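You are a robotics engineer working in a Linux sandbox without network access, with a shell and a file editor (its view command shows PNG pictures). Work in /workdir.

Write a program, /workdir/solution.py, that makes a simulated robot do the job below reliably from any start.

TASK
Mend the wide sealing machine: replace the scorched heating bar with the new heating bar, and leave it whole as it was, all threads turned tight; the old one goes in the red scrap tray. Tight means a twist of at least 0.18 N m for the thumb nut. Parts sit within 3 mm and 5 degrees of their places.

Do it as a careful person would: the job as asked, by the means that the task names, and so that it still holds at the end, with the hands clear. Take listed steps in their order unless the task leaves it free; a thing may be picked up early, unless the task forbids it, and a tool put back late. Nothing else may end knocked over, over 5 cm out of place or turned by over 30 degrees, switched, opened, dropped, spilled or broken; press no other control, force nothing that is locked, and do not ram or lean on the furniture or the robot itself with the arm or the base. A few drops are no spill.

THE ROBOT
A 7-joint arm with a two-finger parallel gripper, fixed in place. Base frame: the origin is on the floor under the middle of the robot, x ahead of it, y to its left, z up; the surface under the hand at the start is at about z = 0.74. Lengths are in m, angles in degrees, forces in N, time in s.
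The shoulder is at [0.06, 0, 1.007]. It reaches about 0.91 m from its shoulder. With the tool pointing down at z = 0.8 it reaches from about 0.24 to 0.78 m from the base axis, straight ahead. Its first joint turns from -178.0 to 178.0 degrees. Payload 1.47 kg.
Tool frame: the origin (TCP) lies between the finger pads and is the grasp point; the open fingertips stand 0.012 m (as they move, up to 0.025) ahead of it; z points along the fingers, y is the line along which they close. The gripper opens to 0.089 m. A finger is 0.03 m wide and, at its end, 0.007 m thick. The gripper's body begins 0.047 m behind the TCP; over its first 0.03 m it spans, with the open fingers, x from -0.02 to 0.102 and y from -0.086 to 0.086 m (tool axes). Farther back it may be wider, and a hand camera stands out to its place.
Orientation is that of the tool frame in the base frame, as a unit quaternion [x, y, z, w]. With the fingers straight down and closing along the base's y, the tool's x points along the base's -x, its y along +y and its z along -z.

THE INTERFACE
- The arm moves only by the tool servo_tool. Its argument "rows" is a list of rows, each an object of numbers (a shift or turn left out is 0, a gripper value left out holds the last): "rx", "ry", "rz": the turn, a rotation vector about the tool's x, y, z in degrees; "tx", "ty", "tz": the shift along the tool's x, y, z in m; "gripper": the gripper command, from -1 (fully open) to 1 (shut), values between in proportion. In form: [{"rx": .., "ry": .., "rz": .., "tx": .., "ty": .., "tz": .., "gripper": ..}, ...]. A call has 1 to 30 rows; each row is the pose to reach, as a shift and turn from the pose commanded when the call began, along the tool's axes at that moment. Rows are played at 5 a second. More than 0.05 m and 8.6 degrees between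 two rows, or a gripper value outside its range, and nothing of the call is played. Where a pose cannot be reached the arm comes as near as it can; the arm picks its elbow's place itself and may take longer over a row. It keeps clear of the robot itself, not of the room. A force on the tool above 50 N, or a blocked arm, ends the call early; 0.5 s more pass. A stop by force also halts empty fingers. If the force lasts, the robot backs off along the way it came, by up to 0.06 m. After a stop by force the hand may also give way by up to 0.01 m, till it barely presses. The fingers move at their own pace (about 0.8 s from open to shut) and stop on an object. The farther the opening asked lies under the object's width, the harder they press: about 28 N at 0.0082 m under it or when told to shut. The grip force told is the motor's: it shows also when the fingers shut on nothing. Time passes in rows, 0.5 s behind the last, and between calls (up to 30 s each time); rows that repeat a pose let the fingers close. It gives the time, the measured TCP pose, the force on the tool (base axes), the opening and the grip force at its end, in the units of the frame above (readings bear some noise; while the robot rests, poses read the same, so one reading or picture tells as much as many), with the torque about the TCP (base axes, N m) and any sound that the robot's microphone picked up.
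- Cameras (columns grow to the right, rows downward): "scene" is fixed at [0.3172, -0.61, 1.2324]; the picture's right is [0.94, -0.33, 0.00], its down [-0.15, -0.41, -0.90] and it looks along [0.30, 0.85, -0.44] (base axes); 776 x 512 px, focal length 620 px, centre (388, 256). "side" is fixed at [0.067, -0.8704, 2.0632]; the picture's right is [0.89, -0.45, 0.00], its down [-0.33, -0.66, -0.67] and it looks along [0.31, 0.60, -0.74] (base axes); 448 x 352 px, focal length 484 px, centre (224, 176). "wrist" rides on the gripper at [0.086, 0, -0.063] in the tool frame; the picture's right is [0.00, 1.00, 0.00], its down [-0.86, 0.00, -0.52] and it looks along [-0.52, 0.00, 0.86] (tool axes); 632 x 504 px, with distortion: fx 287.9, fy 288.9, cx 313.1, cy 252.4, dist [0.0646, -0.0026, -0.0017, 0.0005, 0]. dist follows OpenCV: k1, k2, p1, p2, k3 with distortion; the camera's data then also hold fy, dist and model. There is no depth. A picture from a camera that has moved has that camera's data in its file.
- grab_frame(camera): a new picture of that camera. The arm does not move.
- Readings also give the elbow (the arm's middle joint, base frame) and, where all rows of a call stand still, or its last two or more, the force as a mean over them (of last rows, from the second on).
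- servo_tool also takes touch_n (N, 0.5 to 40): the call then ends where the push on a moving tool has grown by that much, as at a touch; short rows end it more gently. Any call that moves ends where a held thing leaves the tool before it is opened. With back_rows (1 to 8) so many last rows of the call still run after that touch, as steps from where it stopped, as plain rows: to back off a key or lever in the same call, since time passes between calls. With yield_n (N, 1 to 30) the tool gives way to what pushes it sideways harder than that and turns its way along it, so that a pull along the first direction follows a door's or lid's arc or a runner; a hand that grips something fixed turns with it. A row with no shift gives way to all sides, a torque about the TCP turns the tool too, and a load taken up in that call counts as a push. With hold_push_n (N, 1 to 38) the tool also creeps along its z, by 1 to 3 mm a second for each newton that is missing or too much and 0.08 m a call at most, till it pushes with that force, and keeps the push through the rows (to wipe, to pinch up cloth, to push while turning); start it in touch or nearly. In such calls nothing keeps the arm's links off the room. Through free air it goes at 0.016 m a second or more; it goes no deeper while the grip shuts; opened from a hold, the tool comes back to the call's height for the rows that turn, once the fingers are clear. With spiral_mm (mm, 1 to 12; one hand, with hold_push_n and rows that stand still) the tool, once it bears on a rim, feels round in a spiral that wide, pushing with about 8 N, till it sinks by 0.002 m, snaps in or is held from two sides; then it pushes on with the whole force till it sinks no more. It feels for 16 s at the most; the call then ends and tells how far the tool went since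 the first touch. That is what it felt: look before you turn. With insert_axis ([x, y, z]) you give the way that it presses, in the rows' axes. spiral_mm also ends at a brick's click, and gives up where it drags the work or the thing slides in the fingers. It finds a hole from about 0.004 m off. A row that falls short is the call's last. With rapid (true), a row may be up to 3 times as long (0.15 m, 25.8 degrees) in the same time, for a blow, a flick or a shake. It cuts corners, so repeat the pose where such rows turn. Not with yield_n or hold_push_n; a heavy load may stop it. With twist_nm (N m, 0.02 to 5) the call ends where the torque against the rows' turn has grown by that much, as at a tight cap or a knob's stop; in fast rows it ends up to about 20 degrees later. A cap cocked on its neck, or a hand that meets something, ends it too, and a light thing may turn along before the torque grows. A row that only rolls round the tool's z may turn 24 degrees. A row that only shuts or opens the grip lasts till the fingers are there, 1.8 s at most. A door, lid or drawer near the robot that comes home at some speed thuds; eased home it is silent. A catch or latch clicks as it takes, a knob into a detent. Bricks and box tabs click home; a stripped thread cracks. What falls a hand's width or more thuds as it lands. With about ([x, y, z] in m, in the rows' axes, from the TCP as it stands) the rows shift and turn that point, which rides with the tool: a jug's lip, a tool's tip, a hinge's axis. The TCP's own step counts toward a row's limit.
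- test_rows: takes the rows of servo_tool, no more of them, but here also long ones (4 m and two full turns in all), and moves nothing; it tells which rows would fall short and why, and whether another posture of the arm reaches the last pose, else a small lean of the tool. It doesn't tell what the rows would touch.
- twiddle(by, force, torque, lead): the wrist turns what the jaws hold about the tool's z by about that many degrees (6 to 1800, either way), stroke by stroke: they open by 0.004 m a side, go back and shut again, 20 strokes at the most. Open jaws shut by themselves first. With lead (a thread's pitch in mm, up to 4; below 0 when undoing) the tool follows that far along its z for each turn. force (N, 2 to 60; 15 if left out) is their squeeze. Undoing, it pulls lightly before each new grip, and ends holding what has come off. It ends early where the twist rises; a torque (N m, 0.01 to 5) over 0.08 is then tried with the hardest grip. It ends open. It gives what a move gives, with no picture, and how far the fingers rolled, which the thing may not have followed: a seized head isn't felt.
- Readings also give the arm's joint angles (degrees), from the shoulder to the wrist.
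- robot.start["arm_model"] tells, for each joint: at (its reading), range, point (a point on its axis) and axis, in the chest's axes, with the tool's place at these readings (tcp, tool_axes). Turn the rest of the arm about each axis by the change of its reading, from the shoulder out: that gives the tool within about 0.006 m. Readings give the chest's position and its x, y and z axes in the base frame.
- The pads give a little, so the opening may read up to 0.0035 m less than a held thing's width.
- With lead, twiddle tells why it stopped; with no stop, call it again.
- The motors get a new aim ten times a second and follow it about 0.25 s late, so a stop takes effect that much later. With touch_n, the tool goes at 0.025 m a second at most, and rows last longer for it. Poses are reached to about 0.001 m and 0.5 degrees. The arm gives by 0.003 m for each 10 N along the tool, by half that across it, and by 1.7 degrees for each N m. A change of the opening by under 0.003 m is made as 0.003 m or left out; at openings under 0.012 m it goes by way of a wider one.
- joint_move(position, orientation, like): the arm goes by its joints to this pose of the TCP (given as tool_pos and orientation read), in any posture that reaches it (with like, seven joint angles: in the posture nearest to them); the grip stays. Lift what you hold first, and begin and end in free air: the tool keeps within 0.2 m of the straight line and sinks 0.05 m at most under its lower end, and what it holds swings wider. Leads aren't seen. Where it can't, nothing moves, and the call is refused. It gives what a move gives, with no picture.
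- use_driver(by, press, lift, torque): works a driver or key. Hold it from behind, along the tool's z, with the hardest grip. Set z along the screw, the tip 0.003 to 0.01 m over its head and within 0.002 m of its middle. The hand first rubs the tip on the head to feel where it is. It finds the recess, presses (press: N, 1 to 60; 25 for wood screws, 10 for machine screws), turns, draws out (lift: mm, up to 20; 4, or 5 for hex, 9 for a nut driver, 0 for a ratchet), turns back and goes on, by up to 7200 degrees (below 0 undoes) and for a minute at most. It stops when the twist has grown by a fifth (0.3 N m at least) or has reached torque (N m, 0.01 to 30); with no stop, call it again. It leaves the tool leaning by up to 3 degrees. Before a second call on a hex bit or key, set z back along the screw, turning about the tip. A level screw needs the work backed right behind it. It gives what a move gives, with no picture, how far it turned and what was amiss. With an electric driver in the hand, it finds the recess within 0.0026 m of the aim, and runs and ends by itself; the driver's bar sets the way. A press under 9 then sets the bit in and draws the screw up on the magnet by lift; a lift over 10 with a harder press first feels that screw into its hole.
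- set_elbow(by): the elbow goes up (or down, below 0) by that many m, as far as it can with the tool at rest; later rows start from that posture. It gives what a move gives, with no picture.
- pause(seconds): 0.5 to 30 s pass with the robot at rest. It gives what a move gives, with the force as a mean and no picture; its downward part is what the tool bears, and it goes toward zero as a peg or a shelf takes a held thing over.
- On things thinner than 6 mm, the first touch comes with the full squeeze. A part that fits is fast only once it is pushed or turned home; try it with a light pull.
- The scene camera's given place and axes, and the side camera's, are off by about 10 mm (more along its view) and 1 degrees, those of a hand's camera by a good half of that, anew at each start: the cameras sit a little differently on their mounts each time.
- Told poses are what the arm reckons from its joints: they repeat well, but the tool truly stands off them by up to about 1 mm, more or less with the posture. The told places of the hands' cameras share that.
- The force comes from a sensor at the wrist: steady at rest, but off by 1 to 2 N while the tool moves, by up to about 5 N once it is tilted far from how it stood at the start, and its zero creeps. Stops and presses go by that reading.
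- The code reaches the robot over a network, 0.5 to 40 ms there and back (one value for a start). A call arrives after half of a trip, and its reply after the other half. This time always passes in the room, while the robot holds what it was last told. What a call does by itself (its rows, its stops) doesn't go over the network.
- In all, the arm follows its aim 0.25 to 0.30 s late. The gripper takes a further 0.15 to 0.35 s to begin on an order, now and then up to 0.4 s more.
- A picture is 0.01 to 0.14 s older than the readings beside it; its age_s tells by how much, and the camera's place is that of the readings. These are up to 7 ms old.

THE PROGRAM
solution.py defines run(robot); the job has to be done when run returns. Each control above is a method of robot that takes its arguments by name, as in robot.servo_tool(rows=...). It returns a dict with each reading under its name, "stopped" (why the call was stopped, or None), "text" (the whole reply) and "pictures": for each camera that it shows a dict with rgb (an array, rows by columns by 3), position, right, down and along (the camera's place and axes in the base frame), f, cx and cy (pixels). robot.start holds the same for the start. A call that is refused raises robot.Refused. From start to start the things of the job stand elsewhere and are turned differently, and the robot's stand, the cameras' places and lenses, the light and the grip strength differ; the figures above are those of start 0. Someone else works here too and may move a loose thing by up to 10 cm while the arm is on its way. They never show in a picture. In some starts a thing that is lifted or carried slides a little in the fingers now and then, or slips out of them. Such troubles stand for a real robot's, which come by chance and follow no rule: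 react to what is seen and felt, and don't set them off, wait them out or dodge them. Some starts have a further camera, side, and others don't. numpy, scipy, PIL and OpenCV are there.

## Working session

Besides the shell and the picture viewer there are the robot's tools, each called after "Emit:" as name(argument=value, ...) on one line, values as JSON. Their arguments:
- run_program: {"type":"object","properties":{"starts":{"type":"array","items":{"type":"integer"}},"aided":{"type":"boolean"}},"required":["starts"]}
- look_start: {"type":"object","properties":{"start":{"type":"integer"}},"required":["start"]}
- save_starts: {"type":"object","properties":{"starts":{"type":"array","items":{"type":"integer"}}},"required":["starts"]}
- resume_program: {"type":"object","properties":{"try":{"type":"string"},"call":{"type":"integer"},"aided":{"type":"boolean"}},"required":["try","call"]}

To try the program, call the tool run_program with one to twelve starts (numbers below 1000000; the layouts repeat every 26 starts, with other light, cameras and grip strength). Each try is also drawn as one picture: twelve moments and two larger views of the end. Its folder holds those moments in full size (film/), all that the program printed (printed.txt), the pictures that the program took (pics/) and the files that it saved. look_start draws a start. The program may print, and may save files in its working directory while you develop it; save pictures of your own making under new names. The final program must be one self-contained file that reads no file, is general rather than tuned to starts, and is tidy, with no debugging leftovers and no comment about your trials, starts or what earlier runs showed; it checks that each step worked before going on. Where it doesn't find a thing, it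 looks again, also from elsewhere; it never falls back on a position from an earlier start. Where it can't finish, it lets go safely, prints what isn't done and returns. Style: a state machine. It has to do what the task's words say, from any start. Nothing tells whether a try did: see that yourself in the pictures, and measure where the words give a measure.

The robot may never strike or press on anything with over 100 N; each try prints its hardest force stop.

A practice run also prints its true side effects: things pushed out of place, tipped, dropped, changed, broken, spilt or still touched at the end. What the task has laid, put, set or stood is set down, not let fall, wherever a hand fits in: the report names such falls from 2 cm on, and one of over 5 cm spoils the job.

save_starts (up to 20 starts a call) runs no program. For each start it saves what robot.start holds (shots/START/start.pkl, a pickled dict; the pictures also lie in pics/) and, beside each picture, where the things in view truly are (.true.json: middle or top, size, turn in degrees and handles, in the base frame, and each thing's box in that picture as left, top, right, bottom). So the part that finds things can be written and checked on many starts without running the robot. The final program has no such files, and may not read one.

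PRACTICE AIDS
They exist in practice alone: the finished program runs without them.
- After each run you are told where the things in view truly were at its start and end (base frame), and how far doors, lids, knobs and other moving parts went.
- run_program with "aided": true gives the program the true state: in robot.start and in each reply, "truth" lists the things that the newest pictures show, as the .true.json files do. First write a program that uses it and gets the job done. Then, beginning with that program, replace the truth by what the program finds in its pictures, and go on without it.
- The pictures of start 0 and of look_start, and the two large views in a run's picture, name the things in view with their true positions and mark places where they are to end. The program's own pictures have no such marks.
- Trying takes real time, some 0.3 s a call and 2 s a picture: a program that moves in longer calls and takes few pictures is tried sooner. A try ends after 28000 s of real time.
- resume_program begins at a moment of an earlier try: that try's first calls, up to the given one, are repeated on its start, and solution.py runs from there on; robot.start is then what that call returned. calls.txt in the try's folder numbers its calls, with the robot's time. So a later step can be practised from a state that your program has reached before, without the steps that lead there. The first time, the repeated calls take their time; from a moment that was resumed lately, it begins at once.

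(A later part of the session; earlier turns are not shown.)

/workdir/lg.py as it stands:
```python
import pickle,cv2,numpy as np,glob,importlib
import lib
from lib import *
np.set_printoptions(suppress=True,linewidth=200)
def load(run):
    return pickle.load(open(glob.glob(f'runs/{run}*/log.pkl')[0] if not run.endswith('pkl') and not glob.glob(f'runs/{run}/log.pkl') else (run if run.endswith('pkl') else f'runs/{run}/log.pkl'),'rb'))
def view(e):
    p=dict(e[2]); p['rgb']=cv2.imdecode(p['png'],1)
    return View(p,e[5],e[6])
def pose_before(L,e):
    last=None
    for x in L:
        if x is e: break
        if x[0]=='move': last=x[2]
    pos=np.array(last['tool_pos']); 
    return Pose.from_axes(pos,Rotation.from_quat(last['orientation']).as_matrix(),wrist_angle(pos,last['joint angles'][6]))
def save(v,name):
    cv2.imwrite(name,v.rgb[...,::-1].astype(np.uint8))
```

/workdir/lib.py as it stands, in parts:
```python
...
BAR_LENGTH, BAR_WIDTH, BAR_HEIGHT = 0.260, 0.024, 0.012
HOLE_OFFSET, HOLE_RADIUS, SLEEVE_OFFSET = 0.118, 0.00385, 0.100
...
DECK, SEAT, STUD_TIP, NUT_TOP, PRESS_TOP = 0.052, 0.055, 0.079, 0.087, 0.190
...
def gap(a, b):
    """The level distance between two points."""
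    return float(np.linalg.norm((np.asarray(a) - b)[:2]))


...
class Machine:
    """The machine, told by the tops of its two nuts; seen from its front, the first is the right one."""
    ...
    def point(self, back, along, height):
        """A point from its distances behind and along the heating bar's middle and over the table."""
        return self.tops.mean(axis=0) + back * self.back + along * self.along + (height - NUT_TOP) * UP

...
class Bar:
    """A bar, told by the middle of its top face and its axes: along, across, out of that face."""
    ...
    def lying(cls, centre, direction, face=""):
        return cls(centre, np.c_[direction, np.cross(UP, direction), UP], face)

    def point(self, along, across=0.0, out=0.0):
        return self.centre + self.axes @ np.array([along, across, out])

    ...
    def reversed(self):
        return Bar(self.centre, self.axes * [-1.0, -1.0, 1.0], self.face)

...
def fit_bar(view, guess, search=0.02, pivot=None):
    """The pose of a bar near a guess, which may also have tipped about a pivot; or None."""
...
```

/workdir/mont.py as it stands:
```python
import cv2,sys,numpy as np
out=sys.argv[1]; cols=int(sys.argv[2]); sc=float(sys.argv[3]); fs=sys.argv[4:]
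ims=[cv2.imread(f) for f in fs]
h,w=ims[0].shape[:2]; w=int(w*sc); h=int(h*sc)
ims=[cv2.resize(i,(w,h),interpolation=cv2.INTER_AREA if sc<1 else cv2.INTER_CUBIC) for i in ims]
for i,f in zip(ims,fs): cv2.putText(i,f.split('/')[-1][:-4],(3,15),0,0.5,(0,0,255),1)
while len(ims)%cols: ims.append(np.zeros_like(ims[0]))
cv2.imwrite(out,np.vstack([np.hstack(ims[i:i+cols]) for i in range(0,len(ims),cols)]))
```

```bash
cd /workdir; cat runs/028_start203/states.txt runs/028_start215/states.txt; cat mv.py sh.py pl.py; cat runs/028_*/notes.txt | cut -c1-170 | head -40
```

```text
find_machine@0 calibrate@5 survey@33 undo_nut@40 park_nut@79 find_nut@91 undo_nut@94 park_nut@134 find_nut@146 take_bar@149 scrap_old_bar@162 take_bar@176 seat_new_bar@186 lower_new_bar@212 recover@218 take_bar@221 seat_new_bar@231 lower_new_bar@243 take_nut@249 start_nut@256 tighten_nut@265 snug_nut@297 take_nut@303 start_nut@310 tighten_nut@319 snug_nut@351 inspect@358
find_machine@0 calibrate@7 survey@35 undo_nut@42 park_nut@86 find_nut@98 undo_nut@101 park_nut@141 find_nut@153 take_bar@156 scrap_old_bar@166 take_bar@180 seat_new_bar@190 lower_new_bar@210 recover@216 take_bar@219 seat_new_bar@229 lower_new_bar@244 take_nut@251 start_nut@261 tighten_nut@271 snug_nut@317 take_nut@328 start_nut@335 tighten_nut@343 snug_nut@375 inspect@383
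import sys
from lg import *
L=load(sys.argv[1]); a,b=int(sys.argv[2]),int(sys.argv[3])
for e in L:
    if a<=e[1]<=b:
        if e[0]=='move':
            r=e[2]; pos=np.array(r['tool_pos']); p=Pose.from_axes(pos,Rotation.from_quat(r['orientation']).as_matrix(),wrist_angle(pos,r['joint angles'][6]))
            print(e[1],r['time_s'],pos,round(p.yaw,1),p.lean.round(1)[:2],'F',r['ft_force'],'T',r['ft_torque'],r['grip_width'],e[3] or '',(r['stopped'] or '')[:45])
        elif e[0]=='state': print('==',e[2])
        else:
            print(e[1],'pic',e[3][2:4],[(t['name'][:5],t['centre'],t['yaw'],t['tilt']) for t in (e[4] or []) if t['name'] in sys.argv[4:]])
import sys,os
from lg import *
ims=[]
for spec in sys.argv[3:]:
    run,ns=spec.split(':'); L=load(run); ns=[int(n) for n in ns.split(',')]
    for e in L:
        if e[0]=='pic' and e[1] in ns:
            f=f'v/k{run.split("start")[1]}_{e[1]}.png'; save(view(e),f); ims.append(f)
os.system(f'python3 mont.py v/m.png {sys.argv[1]} {sys.argv[2]} '+' '.join(ims))
import sys
from lg import *
# pl.py RUN a b : list pictures
L=load(sys.argv[1]); a,b=int(sys.argv[2]),int(sys.argv[3])
print(' '.join(f"{e[1]}:{'/'.join(n for n in e[3][2:5])[:30]}" for e in L if e[0]=='pic' and a<=e[1]<=b))
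JM 153 [-126.  -37.  129.   53.   28.  100.  -75.] [ 27.  30.   2.  55.  -1.  96. -62.] 326.8 None
JM 6 [  72.   48. -107.   88.   48.  104.   62.] [ 8.  3. -3. 91.  0. 86. 96.] 13.5 None
JM 283 [-31.  27.  80.  82. -26.  92. -44.] [ 28.   9.   1.  84.  -0.  87. -61.] 571.1 None
JM 6 [  71.   49. -107.   87.   48.  105.   62.] [ 9.  4. -3. 91.  0. 86. 96.] 13.9 None
JM 255 [-66.  -3.  77.  96.   3.  85. 101.] [-34.  -1.  46.  96.   1.  85. 103.] 468.1 None
JM 6 [  72.   49. -107.   88.   48.  104.   62.] [10.  3. -5. 92. -0. 85. 96.] 13.8 None
JM 203 [ 55. -35. -44. 116. -23.  91. 107.] [ -7. -22.   0. 117.   0.  85.  83.] 409.3 None
```

```bash
cd /workdir; python3 mv.py 028_start203 186 249 | cut -c1-190; python3 mv.py 028_start215 190 251 | cut -c1-190
```

```text
186 385.9 [ 0.5338 -0.2778  0.8142] 150.1 [-0.1 -0. ] F [-0.1, 0.5, -2.1] T [-0.16, -0.12, 0.0] 0.0241 {'touch_n': 10} 
== seat_new_bar
187 pic ['held_bar', 'carry_bar'] []
188 388.0 [ 0.5341 -0.2784  0.8805] 150.1 [-0.1 -0. ] F [0.2, 0.3, -2.2] T [-0.11, -0.08, 0.0] 0.0241  
189 390.0 [ 0.3885 -0.2777  0.8806] 150.1 [-0.2 -0.1] F [0.1, 0.8, -2.4] T [-0.19, -0.1, 0.0] 0.0241  
190 392.4 [ 0.3887 -0.089   0.8806] 90.4 [0.1 0.1] F [-0.2, 0.6, -2.0] T [-0.21, -0.03, -0.01] 0.0241  
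191 394.5 [ 0.5298 -0.0894  0.8809] 89.9 [0.1 0.2] F [-0.6, 0.8, -2.0] T [-0.25, -0.09, -0.01] 0.0241  
192 pic ['held_bar', 'seat_new_bar'] []
193 396.0 [ 0.5264 -0.0868  0.852 ] 91.6 [-0.2  0.4] F [-0.3, 1.1, -2.1] T [-0.26, -0.03, 0.0] 0.0241  
194 397.0 [ 0.5302 -0.0901  0.8484] 90.2 [-0.2  0.5] F [-0.4, 0.7, -2.2] T [-0.25, -0.06, -0.01] 0.0241  
195 pic ['held_bar', 'line_up'] []
196 398.1 [ 0.5268 -0.0874  0.8529] 91.2 [0.  0.2] F [-0.3, 0.6, -2.1] T [-0.22, -0.04, 0.0] 0.0241  
197 399.1 [ 0.5301 -0.0906  0.849 ] 89.9 [-0.2  0.5] F [-0.5, 0.8, -1.9] T [-0.25, -0.06, -0.01] 0.0241  
198 pic ['held_bar', 'line_up'] []
199 400.3 [ 0.5266 -0.0868  0.853 ] 91.5 [0.  0.6] F [-0.2, 0.2, -1.8] T [-0.16, -0.02, 0.01] 0.0241  
200 401.2 [ 0.5291 -0.0901  0.8485] 89.8 [-0.3  0.5] F [-0.3, 0.7, -1.6] T [-0.25, -0.05, -0.01] 0.0241  
201 pic ['held_bar', 'line_up'] []
202 402.4 [ 0.5268 -0.0869  0.8529] 91.5 [-0.2  0.3] F [-0.3, 0.5, -1.8] T [-0.2, -0.06, -0.01] 0.0241  
203 403.4 [ 0.5297 -0.0901  0.8489] 90.5 [-0.2  0.5] F [0.0, 0.8, -1.7] T [-0.26, -0.01, 0.0] 0.0241  
204 pic ['held_bar', 'line_up'] []
205 404.5 [ 0.5277 -0.0866  0.8526] 91.0 [ 0.1 -0.2] F [-0.1, 0.7, -2.2] T [-0.25, -0.02, 0.0] 0.0241  
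206 405.5 [ 0.5307 -0.0898  0.849 ] 89.6 [-0.3 -0. ] F [-0.2, 0.8, -2.2] T [-0.25, -0.03, 0.0] 0.0241  
207 pic ['held_bar', 'line_up'] []
208 406.6 [ 0.527  -0.0872  0.8522] 91.6 [-0.3  0.7] F [-0.5, 0.6, -2.2] T [-0.22, -0.08, -0.01] 0.0241  
209 408.4 [ 0.5291 -0.0906  0.8482] 90.1 [-0.2  0.5] F [-0.5, 0.6, -1.9] T [-0.22, -0.07, 0.0] 0.0241  
210 pic ['held_bar', 'line_up'] []
211 411.5 [ 0.5294 -0.0903  0.8392] 90.1 [-0.2  0.5] F [-0.2, 1.3, -1.9] T [-0.17, -0.03, 0.0] 0.0241 {'touch_n': 10} 
212 pic ['held_bar', 'seat_new_bar'] []
== lower_new_bar
213 413.5 [ 0.5298 -0.0904  0.8229] 90.2 [-0.2 -0.4] F [-0.2, 1.2, 0.1] T [-0.13, -0.01, 0.01] 0.0241 {'touch_n': 6} stopped in row 6: the force on the tool chang
214 414.5 [ 0.5302 -0.0902  0.8228] 90.4 [-0.1 -0.1] F [-1.6, 0.6, 4.6] T [0.31, 0.07, 0.08] 0.0241 {'touch_n': 6} 
215 416.5 [ 0.5302 -0.0902  0.8228] 90.4 [-0.1 -0.1] F [0.0, 0.6, -0.7] T [-0.1, 0.0, 0.0] 0.0335  
216 417.9 [ 0.5296 -0.0907  0.8695] 90.3 [-0.2  0.4] F [0.1, 0.8, -1.0] T [-0.13, 0.01, 0.0] 0.0335  
217 419.1 [ 0.53   -0.0546  0.8964] 90.2 [-0.1 -0.1] F [-0.2, 0.5, -0.5] T [-0.09, -0.04, 0.0] 0.0335  
218 pic ['lower_new_bar', 'g'] []
== recover
219 420.9 [ 0.5299 -0.0547  0.8963] 90.2 [-0.1 -0.1] F [-0.2, 0.5, -0.3] T [-0.08, -0.03, -0.01] 0.0364  
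220 422.3 [ 0.5297 -0.0542  0.9459] 90.3 [-0.1 -0.1] F [0.0, 0.5, -0.7] T [-0.1, 0.0, -0.01] 0.0364  
221 423.2 [ 0.5298 -0.0541  0.9794] 90.2 [-0.1 -0.1] F [-0.7, 0.8, -0.5] T [-0.13, -0.1, -0.01] 0.0364  
== take_bar
222 424.4 [ 0.5302 -0.0547  1.0191] 90.2 [-0.1 -0.1] F [-0.5, 0.5, -0.5] T [-0.09, -0.07, 0.0] 0.0364  
223 425.9 [ 0.5294 -0.05    1.0189] 89.8 [-0.1 -0.1] F [-0.1, 0.6, -0.3] T [-0.11, -0.02, -0.01] 0.0889  
224 pic ['look_over', 'search'] []
225 428.6 [ 0.5291 -0.056   0.8992] 89.9 [ 0.1 -1.5] F [0.1, 0.6, -0.4] T [-0.1, 0.02, 0.01] 0.0328  
226 pic ['checked', 'take_bar'] []
227 432.1 [ 0.5296 -0.056   0.8497] 90.0 [-0.1 -2.2] F [-0.2, 0.4, -0.7] T [-0.08, -0.04, 0.0] 0.0328 {'touch_n': 6} 
228 pic ['checked', 'take_bar'] []
229 434.4 [ 0.5297 -0.0555  0.8243] 90.0 [-0.1 -2.2] F [-0.6, 0.8, -0.4] T [-0.13, -0.1, 0.0] 0.0328 {'touch_n': 6} 
230 436.0 [ 0.5296 -0.0555  0.8237] 90.0 [-0.1 -2.2] F [-0.2, 0.7, -0.2] T [-0.18, -0.04, 0.0] 0.0241  
231 438.8 [ 0.5298 -0.0557  0.8602] 90.0 [-0.1 -2. ] F [-0.1, 0.4, -2.3] T [-0.14, -0.02, 0.0] 0.0241 {'touch_n': 10} 
== seat_new_bar
232 pic ['held_bar', 'carry_bar'] []
233 440.1 [ 0.5292 -0.056   0.8795] 90.0 [0.2 0. ] F [-0.2, 0.6, -2.5] T [-0.15, -0.03, -0.01] 0.0241  
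234 441.1 [ 0.5302 -0.0547  0.8802] 90.0 [0.2 0. ] F [-0.3, 0.5, -2.2] T [-0.14, -0.04, 0.0] 0.0241  
235 pic ['held_bar', 'seat_new_bar'] []
236 442.6 [ 0.5272 -0.0507  0.8529] 91.7 [-0.1  0.1] F [-0.5, 0.6, -2.0] T [-0.16, -0.08, 0.0] 0.0241  
237 443.6 [ 0.5295 -0.0542  0.8488] 90.2 [0.4 0.4] F [-0.1, 0.4, -2.2] T [-0.14, -0.01, 0.0] 0.0241  
238 pic ['held_bar', 'line_up'] []
239 444.7 [ 0.5268 -0.0517  0.8519] 91.5 [0.3 0.2] F [-0.3, 0.9, -2.3] T [-0.2, -0.04, 0.0] 0.0241  
240 445.7 [ 0.5304 -0.0546  0.8483] 90.3 [0.2 0.4] F [-0.3, 0.9, -2.0] T [-0.21, -0.06, 0.0] 0.0241  
241 pic ['held_bar', 'line_up'] []
242 448.0 [ 0.5304 -0.0547  0.8392] 90.3 [0.2 0.4] F [-0.2, 0.8, -2.2] T [-0.16, -0.04, -0.01] 0.0241 {'touch_n': 10} 
243 pic ['held_bar', 'seat_new_bar'] []
== lower_new_bar
244 450.6 [ 0.5301 -0.0545  0.8216] 90.3 [ 0.1 -0.2] F [-0.7, 0.5, 0.7] T [0.22, -0.02, 0.11] 0.0241 {'touch_n': 6} stopped in row 7: the force on the tool chang
245 451.8 [ 0.5306 -0.0545  0.8216] 90.1 [ 0.1 -0.1] F [-1.2, 0.5, 1.3] T [-0.42, -0.08, -0.02] 0.0241 {'touch_n': 6} stopped in row 2: the force on the tool chang
246 453.1 [ 0.5306 -0.0545  0.8216] 90.1 [ 0.1 -0.1] F [-0.5, 1.0, -0.3] T [-0.16, -0.08, 0.0] 0.0335  
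247 454.5 [ 0.531  -0.0545  0.8716] 90.1 [ 0.1 -0.1] F [0.3, 1.0, -0.5] T [-0.17, 0.04, 0.0] 0.0335  
248 455.5 [ 0.5298 -0.0542  0.8961] 90.1 [ 0.1 -0.1] F [-0.3, 0.7, -0.5] T [-0.1, -0.05, 0.0] 0.0335  
249 pic ['lower_new_bar', 'g'] []
== take_nut
190 395.7 [ 0.7736 -0.0828  0.8197] 166.1 [-0.2 26.2] F [-0.5, -0.4, -1.8] T [0.04, -0.13, 0.03] 0.0239 {'touch_n': 10} 
== seat_new_bar
191 pic ['held_bar', 'carry_bar'] []
192 397.7 [ 0.7733 -0.083   0.8855] 166.0 [-0.3 22. ] F [-0.1, -0.3, -1.9] T [0.01, -0.1, 0.02] 0.0239  
193 400.7 [ 0.5075 -0.0828  0.8859] 166.0 [-0.2 21.8] F [0.1, -0.4, -1.6] T [0.03, -0.06, 0.03] 0.0239  
194 403.5 [0.5072 0.1249 0.8855] 90.2 [-0.1 22.2] F [-0.4, 0.8, -1.4] T [-0.18, -0.03, 0.03] 0.0239  
195 405.2 [0.6313 0.1248 0.886 ] 90.2 [-0.2 21.6] F [-0.3, 0.7, -1.6] T [-0.18, -0.02, 0.03] 0.0239  
196 pic ['held_bar', 'seat_new_bar'] []
197 406.7 [0.6274 0.1279 0.8582] 91.8 [-0.1 22.8] F [-0.7, 0.5, -1.3] T [-0.14, -0.08, 0.05] 0.0239  
198 407.7 [0.6306 0.1251 0.8535] 90.2 [-0.1 23. ] F [-0.6, 0.7, -1.5] T [-0.16, -0.07, 0.05] 0.0239  
199 pic ['held_bar', 'line_up'] []
200 408.8 [0.6272 0.1275 0.858 ] 91.2 [-0.3 22.4] F [-0.4, 0.4, -1.6] T [-0.14, -0.04, 0.03] 0.0239  
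201 409.8 [0.6303 0.1242 0.8534] 90.3 [-0.  22.3] F [-0.2, 0.7, -1.5] T [-0.18, -0.02, 0.02] 0.0239  
202 pic ['held_bar', 'line_up'] []
203 410.8 [0.6273 0.1273 0.8576] 91.2 [-0.4 22. ] F [-0.4, 0.9, -1.4] T [-0.19, -0.04, 0.04] 0.0239  
204 411.8 [0.63   0.124  0.8541] 89.7 [-0.5 22.3] F [-0.6, 0.8, -1.5] T [-0.19, -0.07, 0.05] 0.0239  
205 pic ['held_bar', 'line_up'] []
206 412.9 [0.6284 0.127  0.858 ] 91.3 [-0.1 21.9] F [-0.2, 0.4, -1.5] T [-0.13, -0.03, 0.03] 0.0239  
207 413.9 [0.6307 0.1245 0.8542] 90.2 [-0.2 22.1] F [-0.5, 0.7, -1.5] T [-0.17, -0.06, 0.04] 0.0239  
208 pic ['held_bar', 'line_up'] []
209 416.1 [0.6311 0.124  0.845 ] 90.0 [-0.1 22.3] F [-0.4, 0.5, -1.6] T [-0.14, 0.0, 0.01] 0.0239 {'touch_n': 10} 
210 pic ['held_bar', 'seat_new_bar'] []
== lower_new_bar
211 418.0 [0.631  0.1247 0.8319] 90.1 [-0.1 22.7] F [-0.4, 0.7, -0.8] T [-0.09, -0.04, 0.03] 0.0239 {'touch_n': 6} stopped in row 6: the force on the tool chang
212 419.1 [0.6311 0.1248 0.8317] 90.1 [-0.2 22.6] F [-0.8, 0.7, 0.6] T [-0.08, -0.03, 0.03] 0.0239 {'touch_n': 6} stopped in row 3: the force on the tool chang
213 420.4 [0.631  0.1248 0.8317] 90.1 [-0.2 22.6] F [-0.4, 0.4, 0.0] T [-0.06, -0.05, 0.04] 0.0336  
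214 421.8 [0.6307 0.1245 0.8818] 90.1 [-0.2 22.6] F [-0.4, 0.6, 0.0] T [-0.08, -0.04, 0.03] 0.0336  
215 423.2 [0.6307 0.1454 0.8972] 90.2 [-0.2  0. ] F [0.1, -0.1, 0.1] T [0.01, 0.03, 0.01] 0.0336  
216 pic ['lower_new_bar', 'g'] []
== recover
217 424.2 [0.6307 0.1454 0.8971] 90.2 [-0.2  0. ] F [0.0, -0.1, 0.1] T [0.01, 0.02, 0.01] 0.0377  
218 425.6 [0.6304 0.145  0.9475] 90.2 [-0.2  0. ] F [0.3, 0.2, 0.0] T [-0.04, 0.05, 0.01] 0.0377  
219 426.6 [0.6301 0.145  0.98  ] 90.2 [-0.2  0. ] F [0.0, 0.3, 0.1] T [-0.04, 0.01, 0.01] 0.0377  
== take_bar
220 427.7 [0.6303 0.1453 1.0204] 90.2 [-0.2  0. ] F [0.2, -0.1, 0.2] T [0.02, 0.04, 0.01] 0.0377  
221 429.2 [0.6312 0.1502 1.0196] 90.2 [-0.2  0. ] F [0.0, 0.1, 0.3] T [-0.01, 0.01, 0.01] 0.0888  
222 pic ['look_over', 'search'] []
223 432.5 [0.6314 0.1445 0.9016] 90.2 [0.8 1.9] F [-0.1, 0.2, 0.6] T [-0.02, 0.0, 0.02] 0.0328  
224 pic ['checked', 'take_bar'] []
225 435.9 [0.6317 0.1451 0.8526] 90.2 [0.7 1.9] F [0.2, 0.1, 0.7] T [0.0, 0.04, 0.01] 0.0328 {'touch_n': 6} 
226 pic ['checked', 'take_bar'] []
227 438.2 [0.6315 0.1452 0.8271] 90.2 [0.7 1.9] F [-0.2, 0.3, 0.4] T [-0.05, -0.02, 0.02] 0.0328 {'touch_n': 6} 
228 439.6 [0.6314 0.1452 0.8272] 90.2 [0.7 1.9] F [-0.8, 0.3, 0.6] T [-0.07, -0.01, -0.01] 0.0239  
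229 442.3 [0.6314 0.1453 0.8632] 90.2 [0.7 2. ] F [0.0, 0.3, -1.4] T [-0.1, 0.02, 0.0] 0.0239 {'touch_n': 10} 
== seat_new_bar
230 pic ['held_bar', 'carry_bar'] []
231 443.6 [0.6309 0.1456 0.8808] 90.2 [0.4 0.2] F [-0.3, 0.1, -1.7] T [-0.07, -0.03, 0.01] 0.0239  
232 444.6 [0.6308 0.1441 0.8817] 90.2 [0.4 0.2] F [-0.2, 0.1, -1.4] T [-0.07, -0.02, 0.01] 0.0239  
233 pic ['held_bar', 'seat_new_bar'] []
234 446.1 [0.6276 0.1475 0.8535] 91.3 [0.2 0.4] F [-0.2, -0.1, -1.4] T [-0.04, -0.01, 0.0] 0.0239  
235 447.0 [0.6304 0.1436 0.8495] 90.3 [0.3 0.5] F [0.0, 0.0, -1.1] T [-0.05, 0.01, 0.02] 0.0239  
236 pic ['held_bar', 'line_up'] []
237 448.1 [0.6272 0.1472 0.8537] 91.0 [0.1 0.2] F [0.0, 0.0, -1.2] T [-0.07, 0.0, 0.01] 0.0239  
238 449.1 [0.6306 0.1448 0.8501] 90.0 [ 0.4 -0.1] F [-0.2, 0.1, -1.4] T [-0.08, -0.02, 0.02] 0.0239  
239 pic ['held_bar', 'line_up'] []
240 450.1 [0.6269 0.1474 0.8529] 91.1 [0.4 0.1] F [-0.3, -0.1, -1.7] T [-0.04, -0.02, 0.01] 0.0239  
241 451.1 [0.631  0.1446 0.8496] 89.8 [0.4 0.2] F [0.2, -0.3, -1.2] T [-0.02, 0.03, 0.02] 0.0239  
242 pic ['held_bar', 'line_up'] []
243 453.4 [0.631  0.1444 0.8403] 89.8 [0.4 0.2] F [0.1, 0.1, -1.0] T [-0.08, 0.03, 0.02] 0.0239 {'touch_n': 10} 
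244 pic ['held_bar', 'seat_new_bar'] []
== lower_new_bar
245 455.2 [0.6312 0.145  0.8299] 90.0 [0.4 0.1] F [-0.5, -0.4, 0.8] T [0.06, 0.05, 0.05] 0.0239 {'touch_n': 6} stopped in row 6: the force on the tool chang
246 456.6 [0.6302 0.1448 0.8251] 89.7 [ 0.3 -0.6] F [0.0, 0.3, 1.0] T [-0.03, 0.0, 0.01] 0.0239 {'touch_n': 6} stopped in row 4: the force on the tool chang
247 457.8 [0.6305 0.1445 0.8242] 89.8 [ 0.3 -0.2] F [0.2, 0.2, 0.1] T [-0.15, 0.0, 0.03] 0.0239 {'touch_n': 6} stopped in row 3: the force on the tool chang
248 459.1 [0.6309 0.1445 0.8246] 89.7 [ 0.2 -0.7] F [0.1, -0.1, 0.3] T [0.0, 0.02, 0.01] 0.0336  
249 460.5 [0.6303 0.1446 0.8754] 89.8 [ 0.2 -0.7] F [0.3, -0.2, 0.5] T [0.03, 0.06, 0.0] 0.0336  
250 461.4 [0.6309 0.1446 0.8974] 89.8 [-0.1 -0.2] F [-0.1, -0.2, 0.2] T [0.03, -0.01, 0.01] 0.0336  
251 pic ['lower_new_bar', 'g'] []
== take_nut
```

```bash
cd /workdir; python3 sh.py 2 0.9 028_start203:218,249 028_start215:216,251; cat > t_home.py <<'E'
import sys
from lg import *
for run in sorted(sum((glob.glob(f'runs/{a}_*') for a in sys.argv[1:]),[])):
    L=load(run[5:]); out=[]
    for e in L:
        if e[0]=='pic' and e[3][2]=='lower_new_bar':
            v=view(e); m=Machine(e[7]); seat=Bar.lying(m.point(0,0,SEAT+BAR_HEIGHT),m.along,'gold')
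            seat=min((seat,seat.reversed()),key=lambda b:gap(b.point(0.1),v.position)*-1)
            b=fit_bar(v,seat); out.append(None if b is None else [(1000*(b.point(s)-seat.point(s))).round(1).tolist() for s in (-HOLE_OFFSET,HOLE_OFFSET)])
    print(run[5:],out)
E
python3 t_home.py 028
```

```text
028_start105 [[[0.6, 0.3, -0.1], [0.5, 0.3, -0.3]]]
028_start110 [[[0.3, -0.5, 0.5], [0.0, -0.5, -0.3]]]
028_start203 [[[0.2, -0.6, 0.1], [-0.9, -0.7, 8.1]], [[0.5, -0.1, -0.2], [0.3, -0.1, -0.2]]]
028_start213 [[[0.8, 0.4, 0.3], [0.8, 0.4, 0.0]]]
028_start214 [[[0.3, 0.2, 1.8], [0.3, 0.2, -0.4]]]
028_start215 [[[0.8, 0.3, 7.9], [0.8, 0.2, -0.0]], [[-0.6, -0.4, -0.1], [-0.3, -0.4, -0.5]]]
028_start216 [[[0.5, 0.1, 1.9], [-0.0, 0.1, 0.2]]]
028_start217 [[[-0.0, 0.1, -0.3], [0.6, 0.1, -0.4]]]
028_start218 [[[0.5, 0.7, 0.4], [0.7, 0.7, -0.2]]]
028_start219 [[[0.8, 0.1, 0.3], [0.3, 0.1, -0.2]]]
028_start220 [[[0.6, -0.6, 0.0], [0.1, -0.6, -0.4]]]
028_start221 [[[0.3, -0.5, -0.6], [0.7, -0.5, 0.2]]]
```

View /workdir/v/m.png

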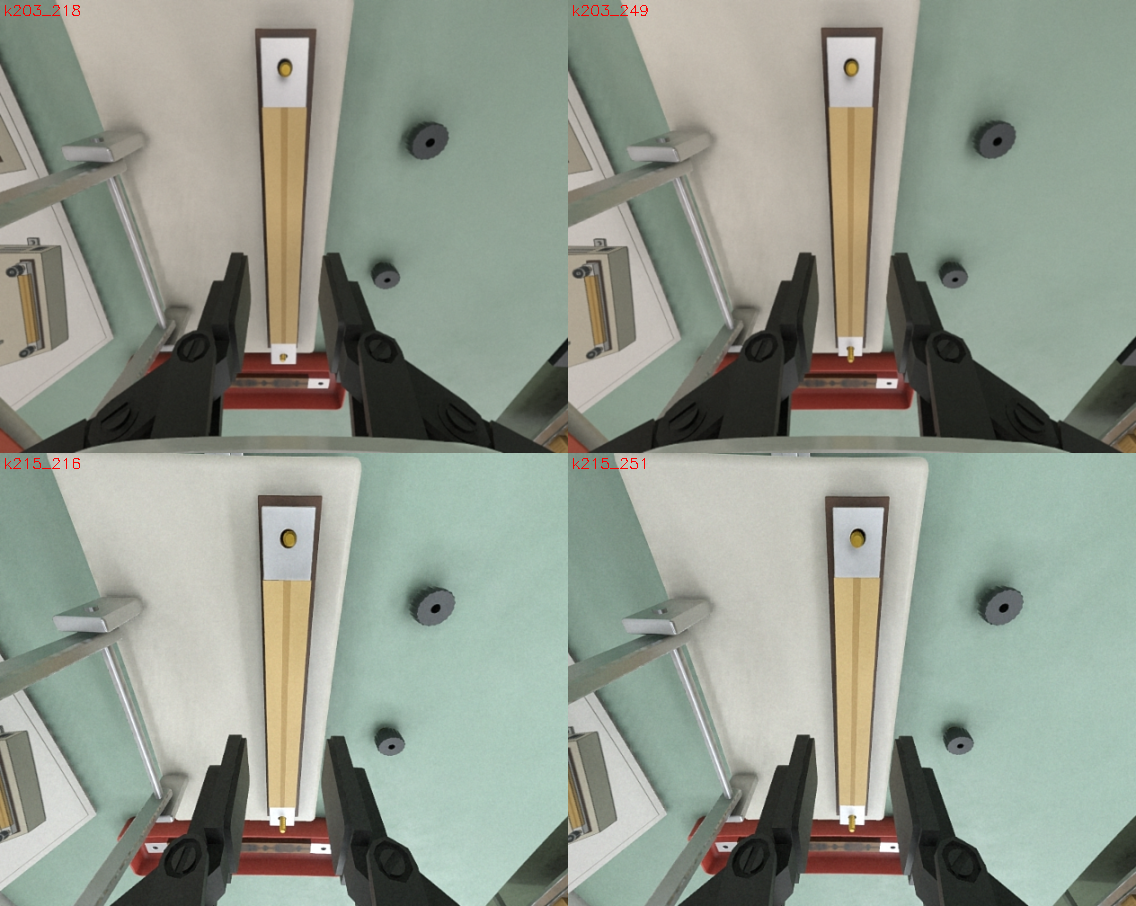

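```bash
cd /workdir; cat runs/026_start105/states.txt; python3 mv.py 026_start105 221 247 'new heating bar' | cut -c1-200;  cat runs/026_start110/states.txt; python3 mv.py 026_start110 216 240 'scorched heating bar' | cut -c1-200
```

```text
find_machine@0 calibrate@2 survey@31 undo_nut@38 park_nut@77 recover@82 find_nut@85 move_nut@87 park_nut@92 find_nut@103 undo_nut@106 park_nut@146 find_nut@158 take_bar@161 scrap_old_bar@172 recover@176 take_bar@179 scrap_old_bar@192 take_bar@206 seat_new_bar@216 recover@221 take_bar@224 recover@237 take_bar@240 seat_new_bar@251 recover@257 take_bar@260 recover@273 take_bar@276 seat_new_bar@286 lower_new_bar@299 take_nut@304 recover@308 find_nut@311 move_nut@319 park_nut@324 find_nut@335 take_nut@338 start_nut@343 recover@345 find_nut@348 move_nut@350 park_nut@355 find_nut@366 take_nut@369 start_nut@374 recover@377
221 442.2 [0.425  0.0692 0.8854] 279.9 [  0.2 -10.9] F [-0.8, 0.4, -0.2] T [-0.05, -0.1, 0.03] 0.0  
== recover
222 443.8 [0.425  0.0692 0.8854] 279.9 [  0.2 -10.9] F [-0.8, 0.5, -0.2] T [-0.06, -0.11, 0.03] 0.0368  
223 445.1 [0.4249 0.0687 0.9354] 279.9 [  0.2 -10.9] F [-0.3, 0.3, -0.1] T [-0.04, -0.02, 0.01] 0.0368  
224 446.3 [0.4257 0.0692 0.9795] 279.8 [-0.1  0.1] F [-0.8, 0.4, -0.5] T [-0.05, -0.11, 0.01] 0.0368  
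== take_bar
225 447.4 [0.4255 0.0684 1.0196] 279.4 [-0.1  0.1] F [-0.4, 0.5, -0.1] T [-0.05, -0.04, 0.01] 0.0368  
226 449.1 [0.4316 0.0629 1.0197] 269.7 [-0.1  0.1] F [-0.6, 0.3, 0.0] T [-0.04, -0.07, 0.01] 0.0887  
227 pic ['look_over', 'search'] [('new h', [0.44, -0.015, 0.746], -64.0, 0)]
228 450.7 [0.4404 0.0139 1.0196] 269.7 [-0.2  0.2] F [-0.6, 0.5, -0.1] T [-0.06, -0.07, 0.01] 0.0887  
229 pic ['look_over', 'locate_bar'] [('new h', [0.44, -0.015, 0.746], -64.0, 0)]
230 453.2 [0.4312 0.0023 0.979 ] 296.5 [-0.1 -0.2] F [-0.6, 0.2, -0.2] T [-0.01, -0.07, 0.01] 0.0331  
231 454.7 [0.4312 0.0034 0.8399] 296.5 [-0.1 -0.2] F [-0.4, 0.6, -0.1] T [-0.07, -0.04, 0.01] 0.0331  
232 pic ['checked', 'take_bar'] [('new h', [0.44, -0.015, 0.746], -64.0, 0)]
233 458.2 [0.4311 0.0033 0.7916] 296.5 [-0.1 -0.2] F [-0.5, 0.3, 0.0] T [-0.03, -0.06, 0.01] 0.0331 {'touch_n': 6} 
234 pic ['checked', 'take_bar'] [('new h', [0.44, -0.015, 0.746], -64.0, 0)]
235 460.4 [0.4313 0.0028 0.7658] 296.5 [-0.1 -0.2] F [-0.1, 0.4, -0.2] T [-0.05, -0.01, 0.01] 0.0331 {'touch_n': 6} 
236 461.8 [0.4312 0.0027 0.7659] 296.4 [-0.1 -0.2] F [-0.1, 0.2, 0.0] T [0.0, 0.01, 0.01] 0.0241  
237 463.5 [0.431  0.0031 0.7894] 296.5 [-0.  -0.2] F [-0.7, 0.2, 0.0] T [-0.01, -0.08, 0.01] 0.0 {'touch_n': 10} stopped in row 7: the held thing left the too
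== recover
238 465.1 [0.4309 0.0031 0.7892] 296.5 [-0.1 -0.2] F [-0.5, 0.4, -0.1] T [-0.03, -0.05, 0.01] 0.0368  
239 466.4 [0.4307 0.0031 0.8398] 296.5 [-0.1 -0.2] F [-0.9, 0.5, -0.2] T [-0.07, -0.12, 0.01] 0.0368  
240 468.0 [0.4305 0.0038 0.9795] 296.5 [-0.1 -0.2] F [-0.6, 0.3, -0.1] T [-0.04, -0.08, 0.01] 0.0368  
== take_bar
241 469.1 [0.4309 0.0035 1.0199] 296.5 [ 0.  -0.3] F [-0.6, 0.2, -0.2] T [-0.02, -0.07, 0.01] 0.0368  
242 470.7 [0.4397 0.0158 1.0203] 270.0 [-0.1 -0.2] F [-0.5, 0.3, 0.2] T [-0.04, -0.06, 0.01] 0.0887  
243 pic ['look_over', 'search'] [('new h', [0.44, -0.015, 0.746], -64.0, 0)]
244 476.3 [ 0.4511 -0.0369  0.9796] 116.7 [0.  0.2] F [-0.5, 0.4, 0.2] T [-0.04, -0.07, 0.01] 0.0328  
245 477.9 [ 0.4504 -0.0359  0.8407] 116.7 [0.1 0.3] F [-0.5, 0.2, -0.4] T [-0.01, -0.06, 0.02] 0.0328  
246 pic ['checked', 'take_bar'] [('new h', [0.44, -0.015, 0.746], -64.0, 0)]
247 481.4 [ 0.4509 -0.0368  0.7913] 116.2 [ 0.3 -0.2] F [-0.4, 0.5, -0.2] T [-0.05, -0.04, 0.01] 0.0328 {'touch_n': 6} 
find_machine@0 calibrate@2 survey@31 undo_nut@38 park_nut@79 recover@83 find_nut@86 move_nut@94 park_nut@99 find_nut@111 undo_nut@114 park_nut@154 find_nut@166 take_bar@169 scrap_old_bar@179 recover@183 take_bar@186 drag@191 take_bar@199 scrap_old_bar@212 recover@216 take_bar@219 drag@224 take_bar@230 recover@242 take_bar@245 scrap_old_bar@257 take_bar@280 seat_new_bar@290 recover@294 take_bar@297 recover@311 take_bar@314 seat_new_bar@325 recover@329 take_bar@332 seat_new_bar@343 lower_new_bar@353 take_nut@358 recover@362 find_nut@365 move_nut@387 find_nut@401 turn_nut@404 find_nut@417 take_nut@420 start_nut@425 recover@427
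216 461.7 [0.4292 0.1125 0.8786] 262.6 [-0.4 -1. ] F [0.1, 0.3, -0.2] T [-0.04, 0.02, 0.0] 0.0  
== recover
217 463.3 [0.4292 0.1125 0.8786] 262.6 [-0.4 -1. ] F [0.1, 0.1, -0.1] T [-0.02, 0.03, 0.0] 0.0368  
218 464.6 [0.4293 0.1123 0.9287] 262.6 [-0.3 -0.9] F [-0.1, 0.1, -0.2] T [-0.01, 0.0, 0.01] 0.0368  
219 465.8 [0.429  0.1124 0.9798] 262.7 [-0.   0.2] F [0.1, 0.1, -0.2] T [-0.01, 0.02, 0.0] 0.0368  
== take_bar
220 466.9 [0.4289 0.1123 1.0192] 262.7 [-0.   0.2] F [0.0, -0.1, -0.4] T [0.01, 0.01, 0.01] 0.0368  
221 469.4 [0.5896 0.3781 1.0194] 269.9 [0.2 0. ] F [-0.2, 0.1, -0.1] T [-0.02, -0.02, 0.0] 0.0888  
222 pic ['look_over', 'search'] [('scorc', [0.462, 0.079, 0.752], -101.0, 90)]
223 472.0 [0.4256 0.1126 1.0191] 269.8 [0.1 0.1] F [0.0, 0.1, 0.0] T [-0.02, 0.01, 0.0] 0.0888  
224 pic ['look_over', 'search'] [('scorc', [0.462, 0.079, 0.752], -101.0, 90)]
== drag
225 491.2 [0.4564 0.0802 0.979 ] 78.0 [-20.2  -0.1] F [-0.5, 0.7, 0.1] T [-0.09, -0.05, -0.02] 0.0  
226 492.8 [0.4566 0.0802 0.8465] 78.2 [-20.2  -0. ] F [-0.5, 0.8, 0.2] T [-0.11, -0.06, -0.02] 0.0  
227 496.8 [0.4567 0.0798 0.7876] 78.2 [-20.2  -0. ] F [-1.3, 1.0, 1.6] T [-0.12, -0.03, -0.03] 0.0 {'touch_n': 6} stopped in row 17: the force on the tool chan
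228 497.8 [0.4566 0.0797 0.7876] 78.1 [-20.3   0. ] F [-0.8, 0.1, 1.1] T [-0.05, -0.03, -0.01] 0.0 {'touch_n': 6} stopped in row 2: the force on the tool chang
229 499.7 [0.4397 0.0833 0.7845] 78.1 [-19.7   0.1] F [-0.6, 0.7, 0.0] T [-0.1, -0.08, -0.02] 0.0 {'hold_push_n': 5, 'touch_n': 15} 
230 501.1 [0.439  0.0834 0.8441] 78.1 [-19.7   0.1] F [-0.5, 0.6, 0.1] T [-0.07, -0.05, -0.03] 0.0  
== take_bar
231 502.8 [0.4379 0.0833 1.0194] 78.1 [-19.7  -0. ] F [-0.7, 0.6, -0.1] T [-0.09, -0.1, -0.01] 0.0  
232 505.3 [0.5904 0.3206 1.02  ] 89.7 [-0.5 -0. ] F [0.3, 0.2, -0.3] T [-0.03, 0.05, 0.0] 0.0888  
233 pic ['look_over', 'search'] []
234 507.9 [0.4609 0.048  1.0192] 89.8 [-0.2  0.1] F [-0.1, 0.4, -0.4] T [-0.05, -0.01, 0.0] 0.0888  
235 pic ['look_over', 'search'] [('scorc', [0.455, 0.081, 0.746], -102.0, 0)]
236 510.5 [0.4472 0.0462 0.8411] 77.7 [-0.4 -0.3] F [0.0, 0.2, -0.2] T [-0.03, 0.0, 0.01] 0.0328  
237 pic ['checked', 'take_bar'] [('scorc', [0.455, 0.081, 0.746], -102.0, 0)]
238 513.9 [0.4478 0.0471 0.7917] 77.7 [-0.4 -0.3] F [0.0, 0.4, -0.2] T [-0.06, 0.01, 0.0] 0.0328 {'touch_n': 6} 
239 pic ['checked', 'take_bar'] [('scorc', [0.455, 0.081, 0.746], -102.0, 0)]
240 516.2 [0.4479 0.047  0.7673] 77.7 [-0.4 -0.3] F [0.3, 0.2, -0.1] T [-0.03, 0.05, 0.01] 0.0328 {'touch_n': 6} 
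```

```bash
cd /workdir; python3 - <<'E'
from lg import *
L=load('028_start216'); ims=[]
ps=[e for e in L if e[0]=='pic']
# leaflet, rectified-ish: pick calibrate view looking to the back
import itertools
best=[e for e in ps if 'calibrate' in e[3]]
v=view(best[5]); a=cv2.resize(v.rgb,None,fx=1.1,fy=1.1,interpolation=cv2.INTER_CUBIC)
e=[e for e in ps if 'locate_bar' in e[3]][-1]; v=view(e); b=cv2.resize(v.rgb,None,fx=1.1,fy=1.1,interpolation=cv2.INTER_CUBIC)
s=cv2.imread('runs/028_start216/film/'+sorted(__import__('os').listdir('runs/028_start216/film'))[0])
print(s.shape)
h,w=s.shape[:2]; c=cv2.resize(s[int(h*.15):int(h*.8),int(w*.05):int(w*.55)],(a.shape[1],a.shape[0]),interpolation=cv2.INTER_CUBIC)
cv2.imwrite('v/m.png',np.hstack([c,np.clip(b,0,255)[...,::-1].astype(np.uint8)]))
E
```

```text
(400, 640, 3)
```

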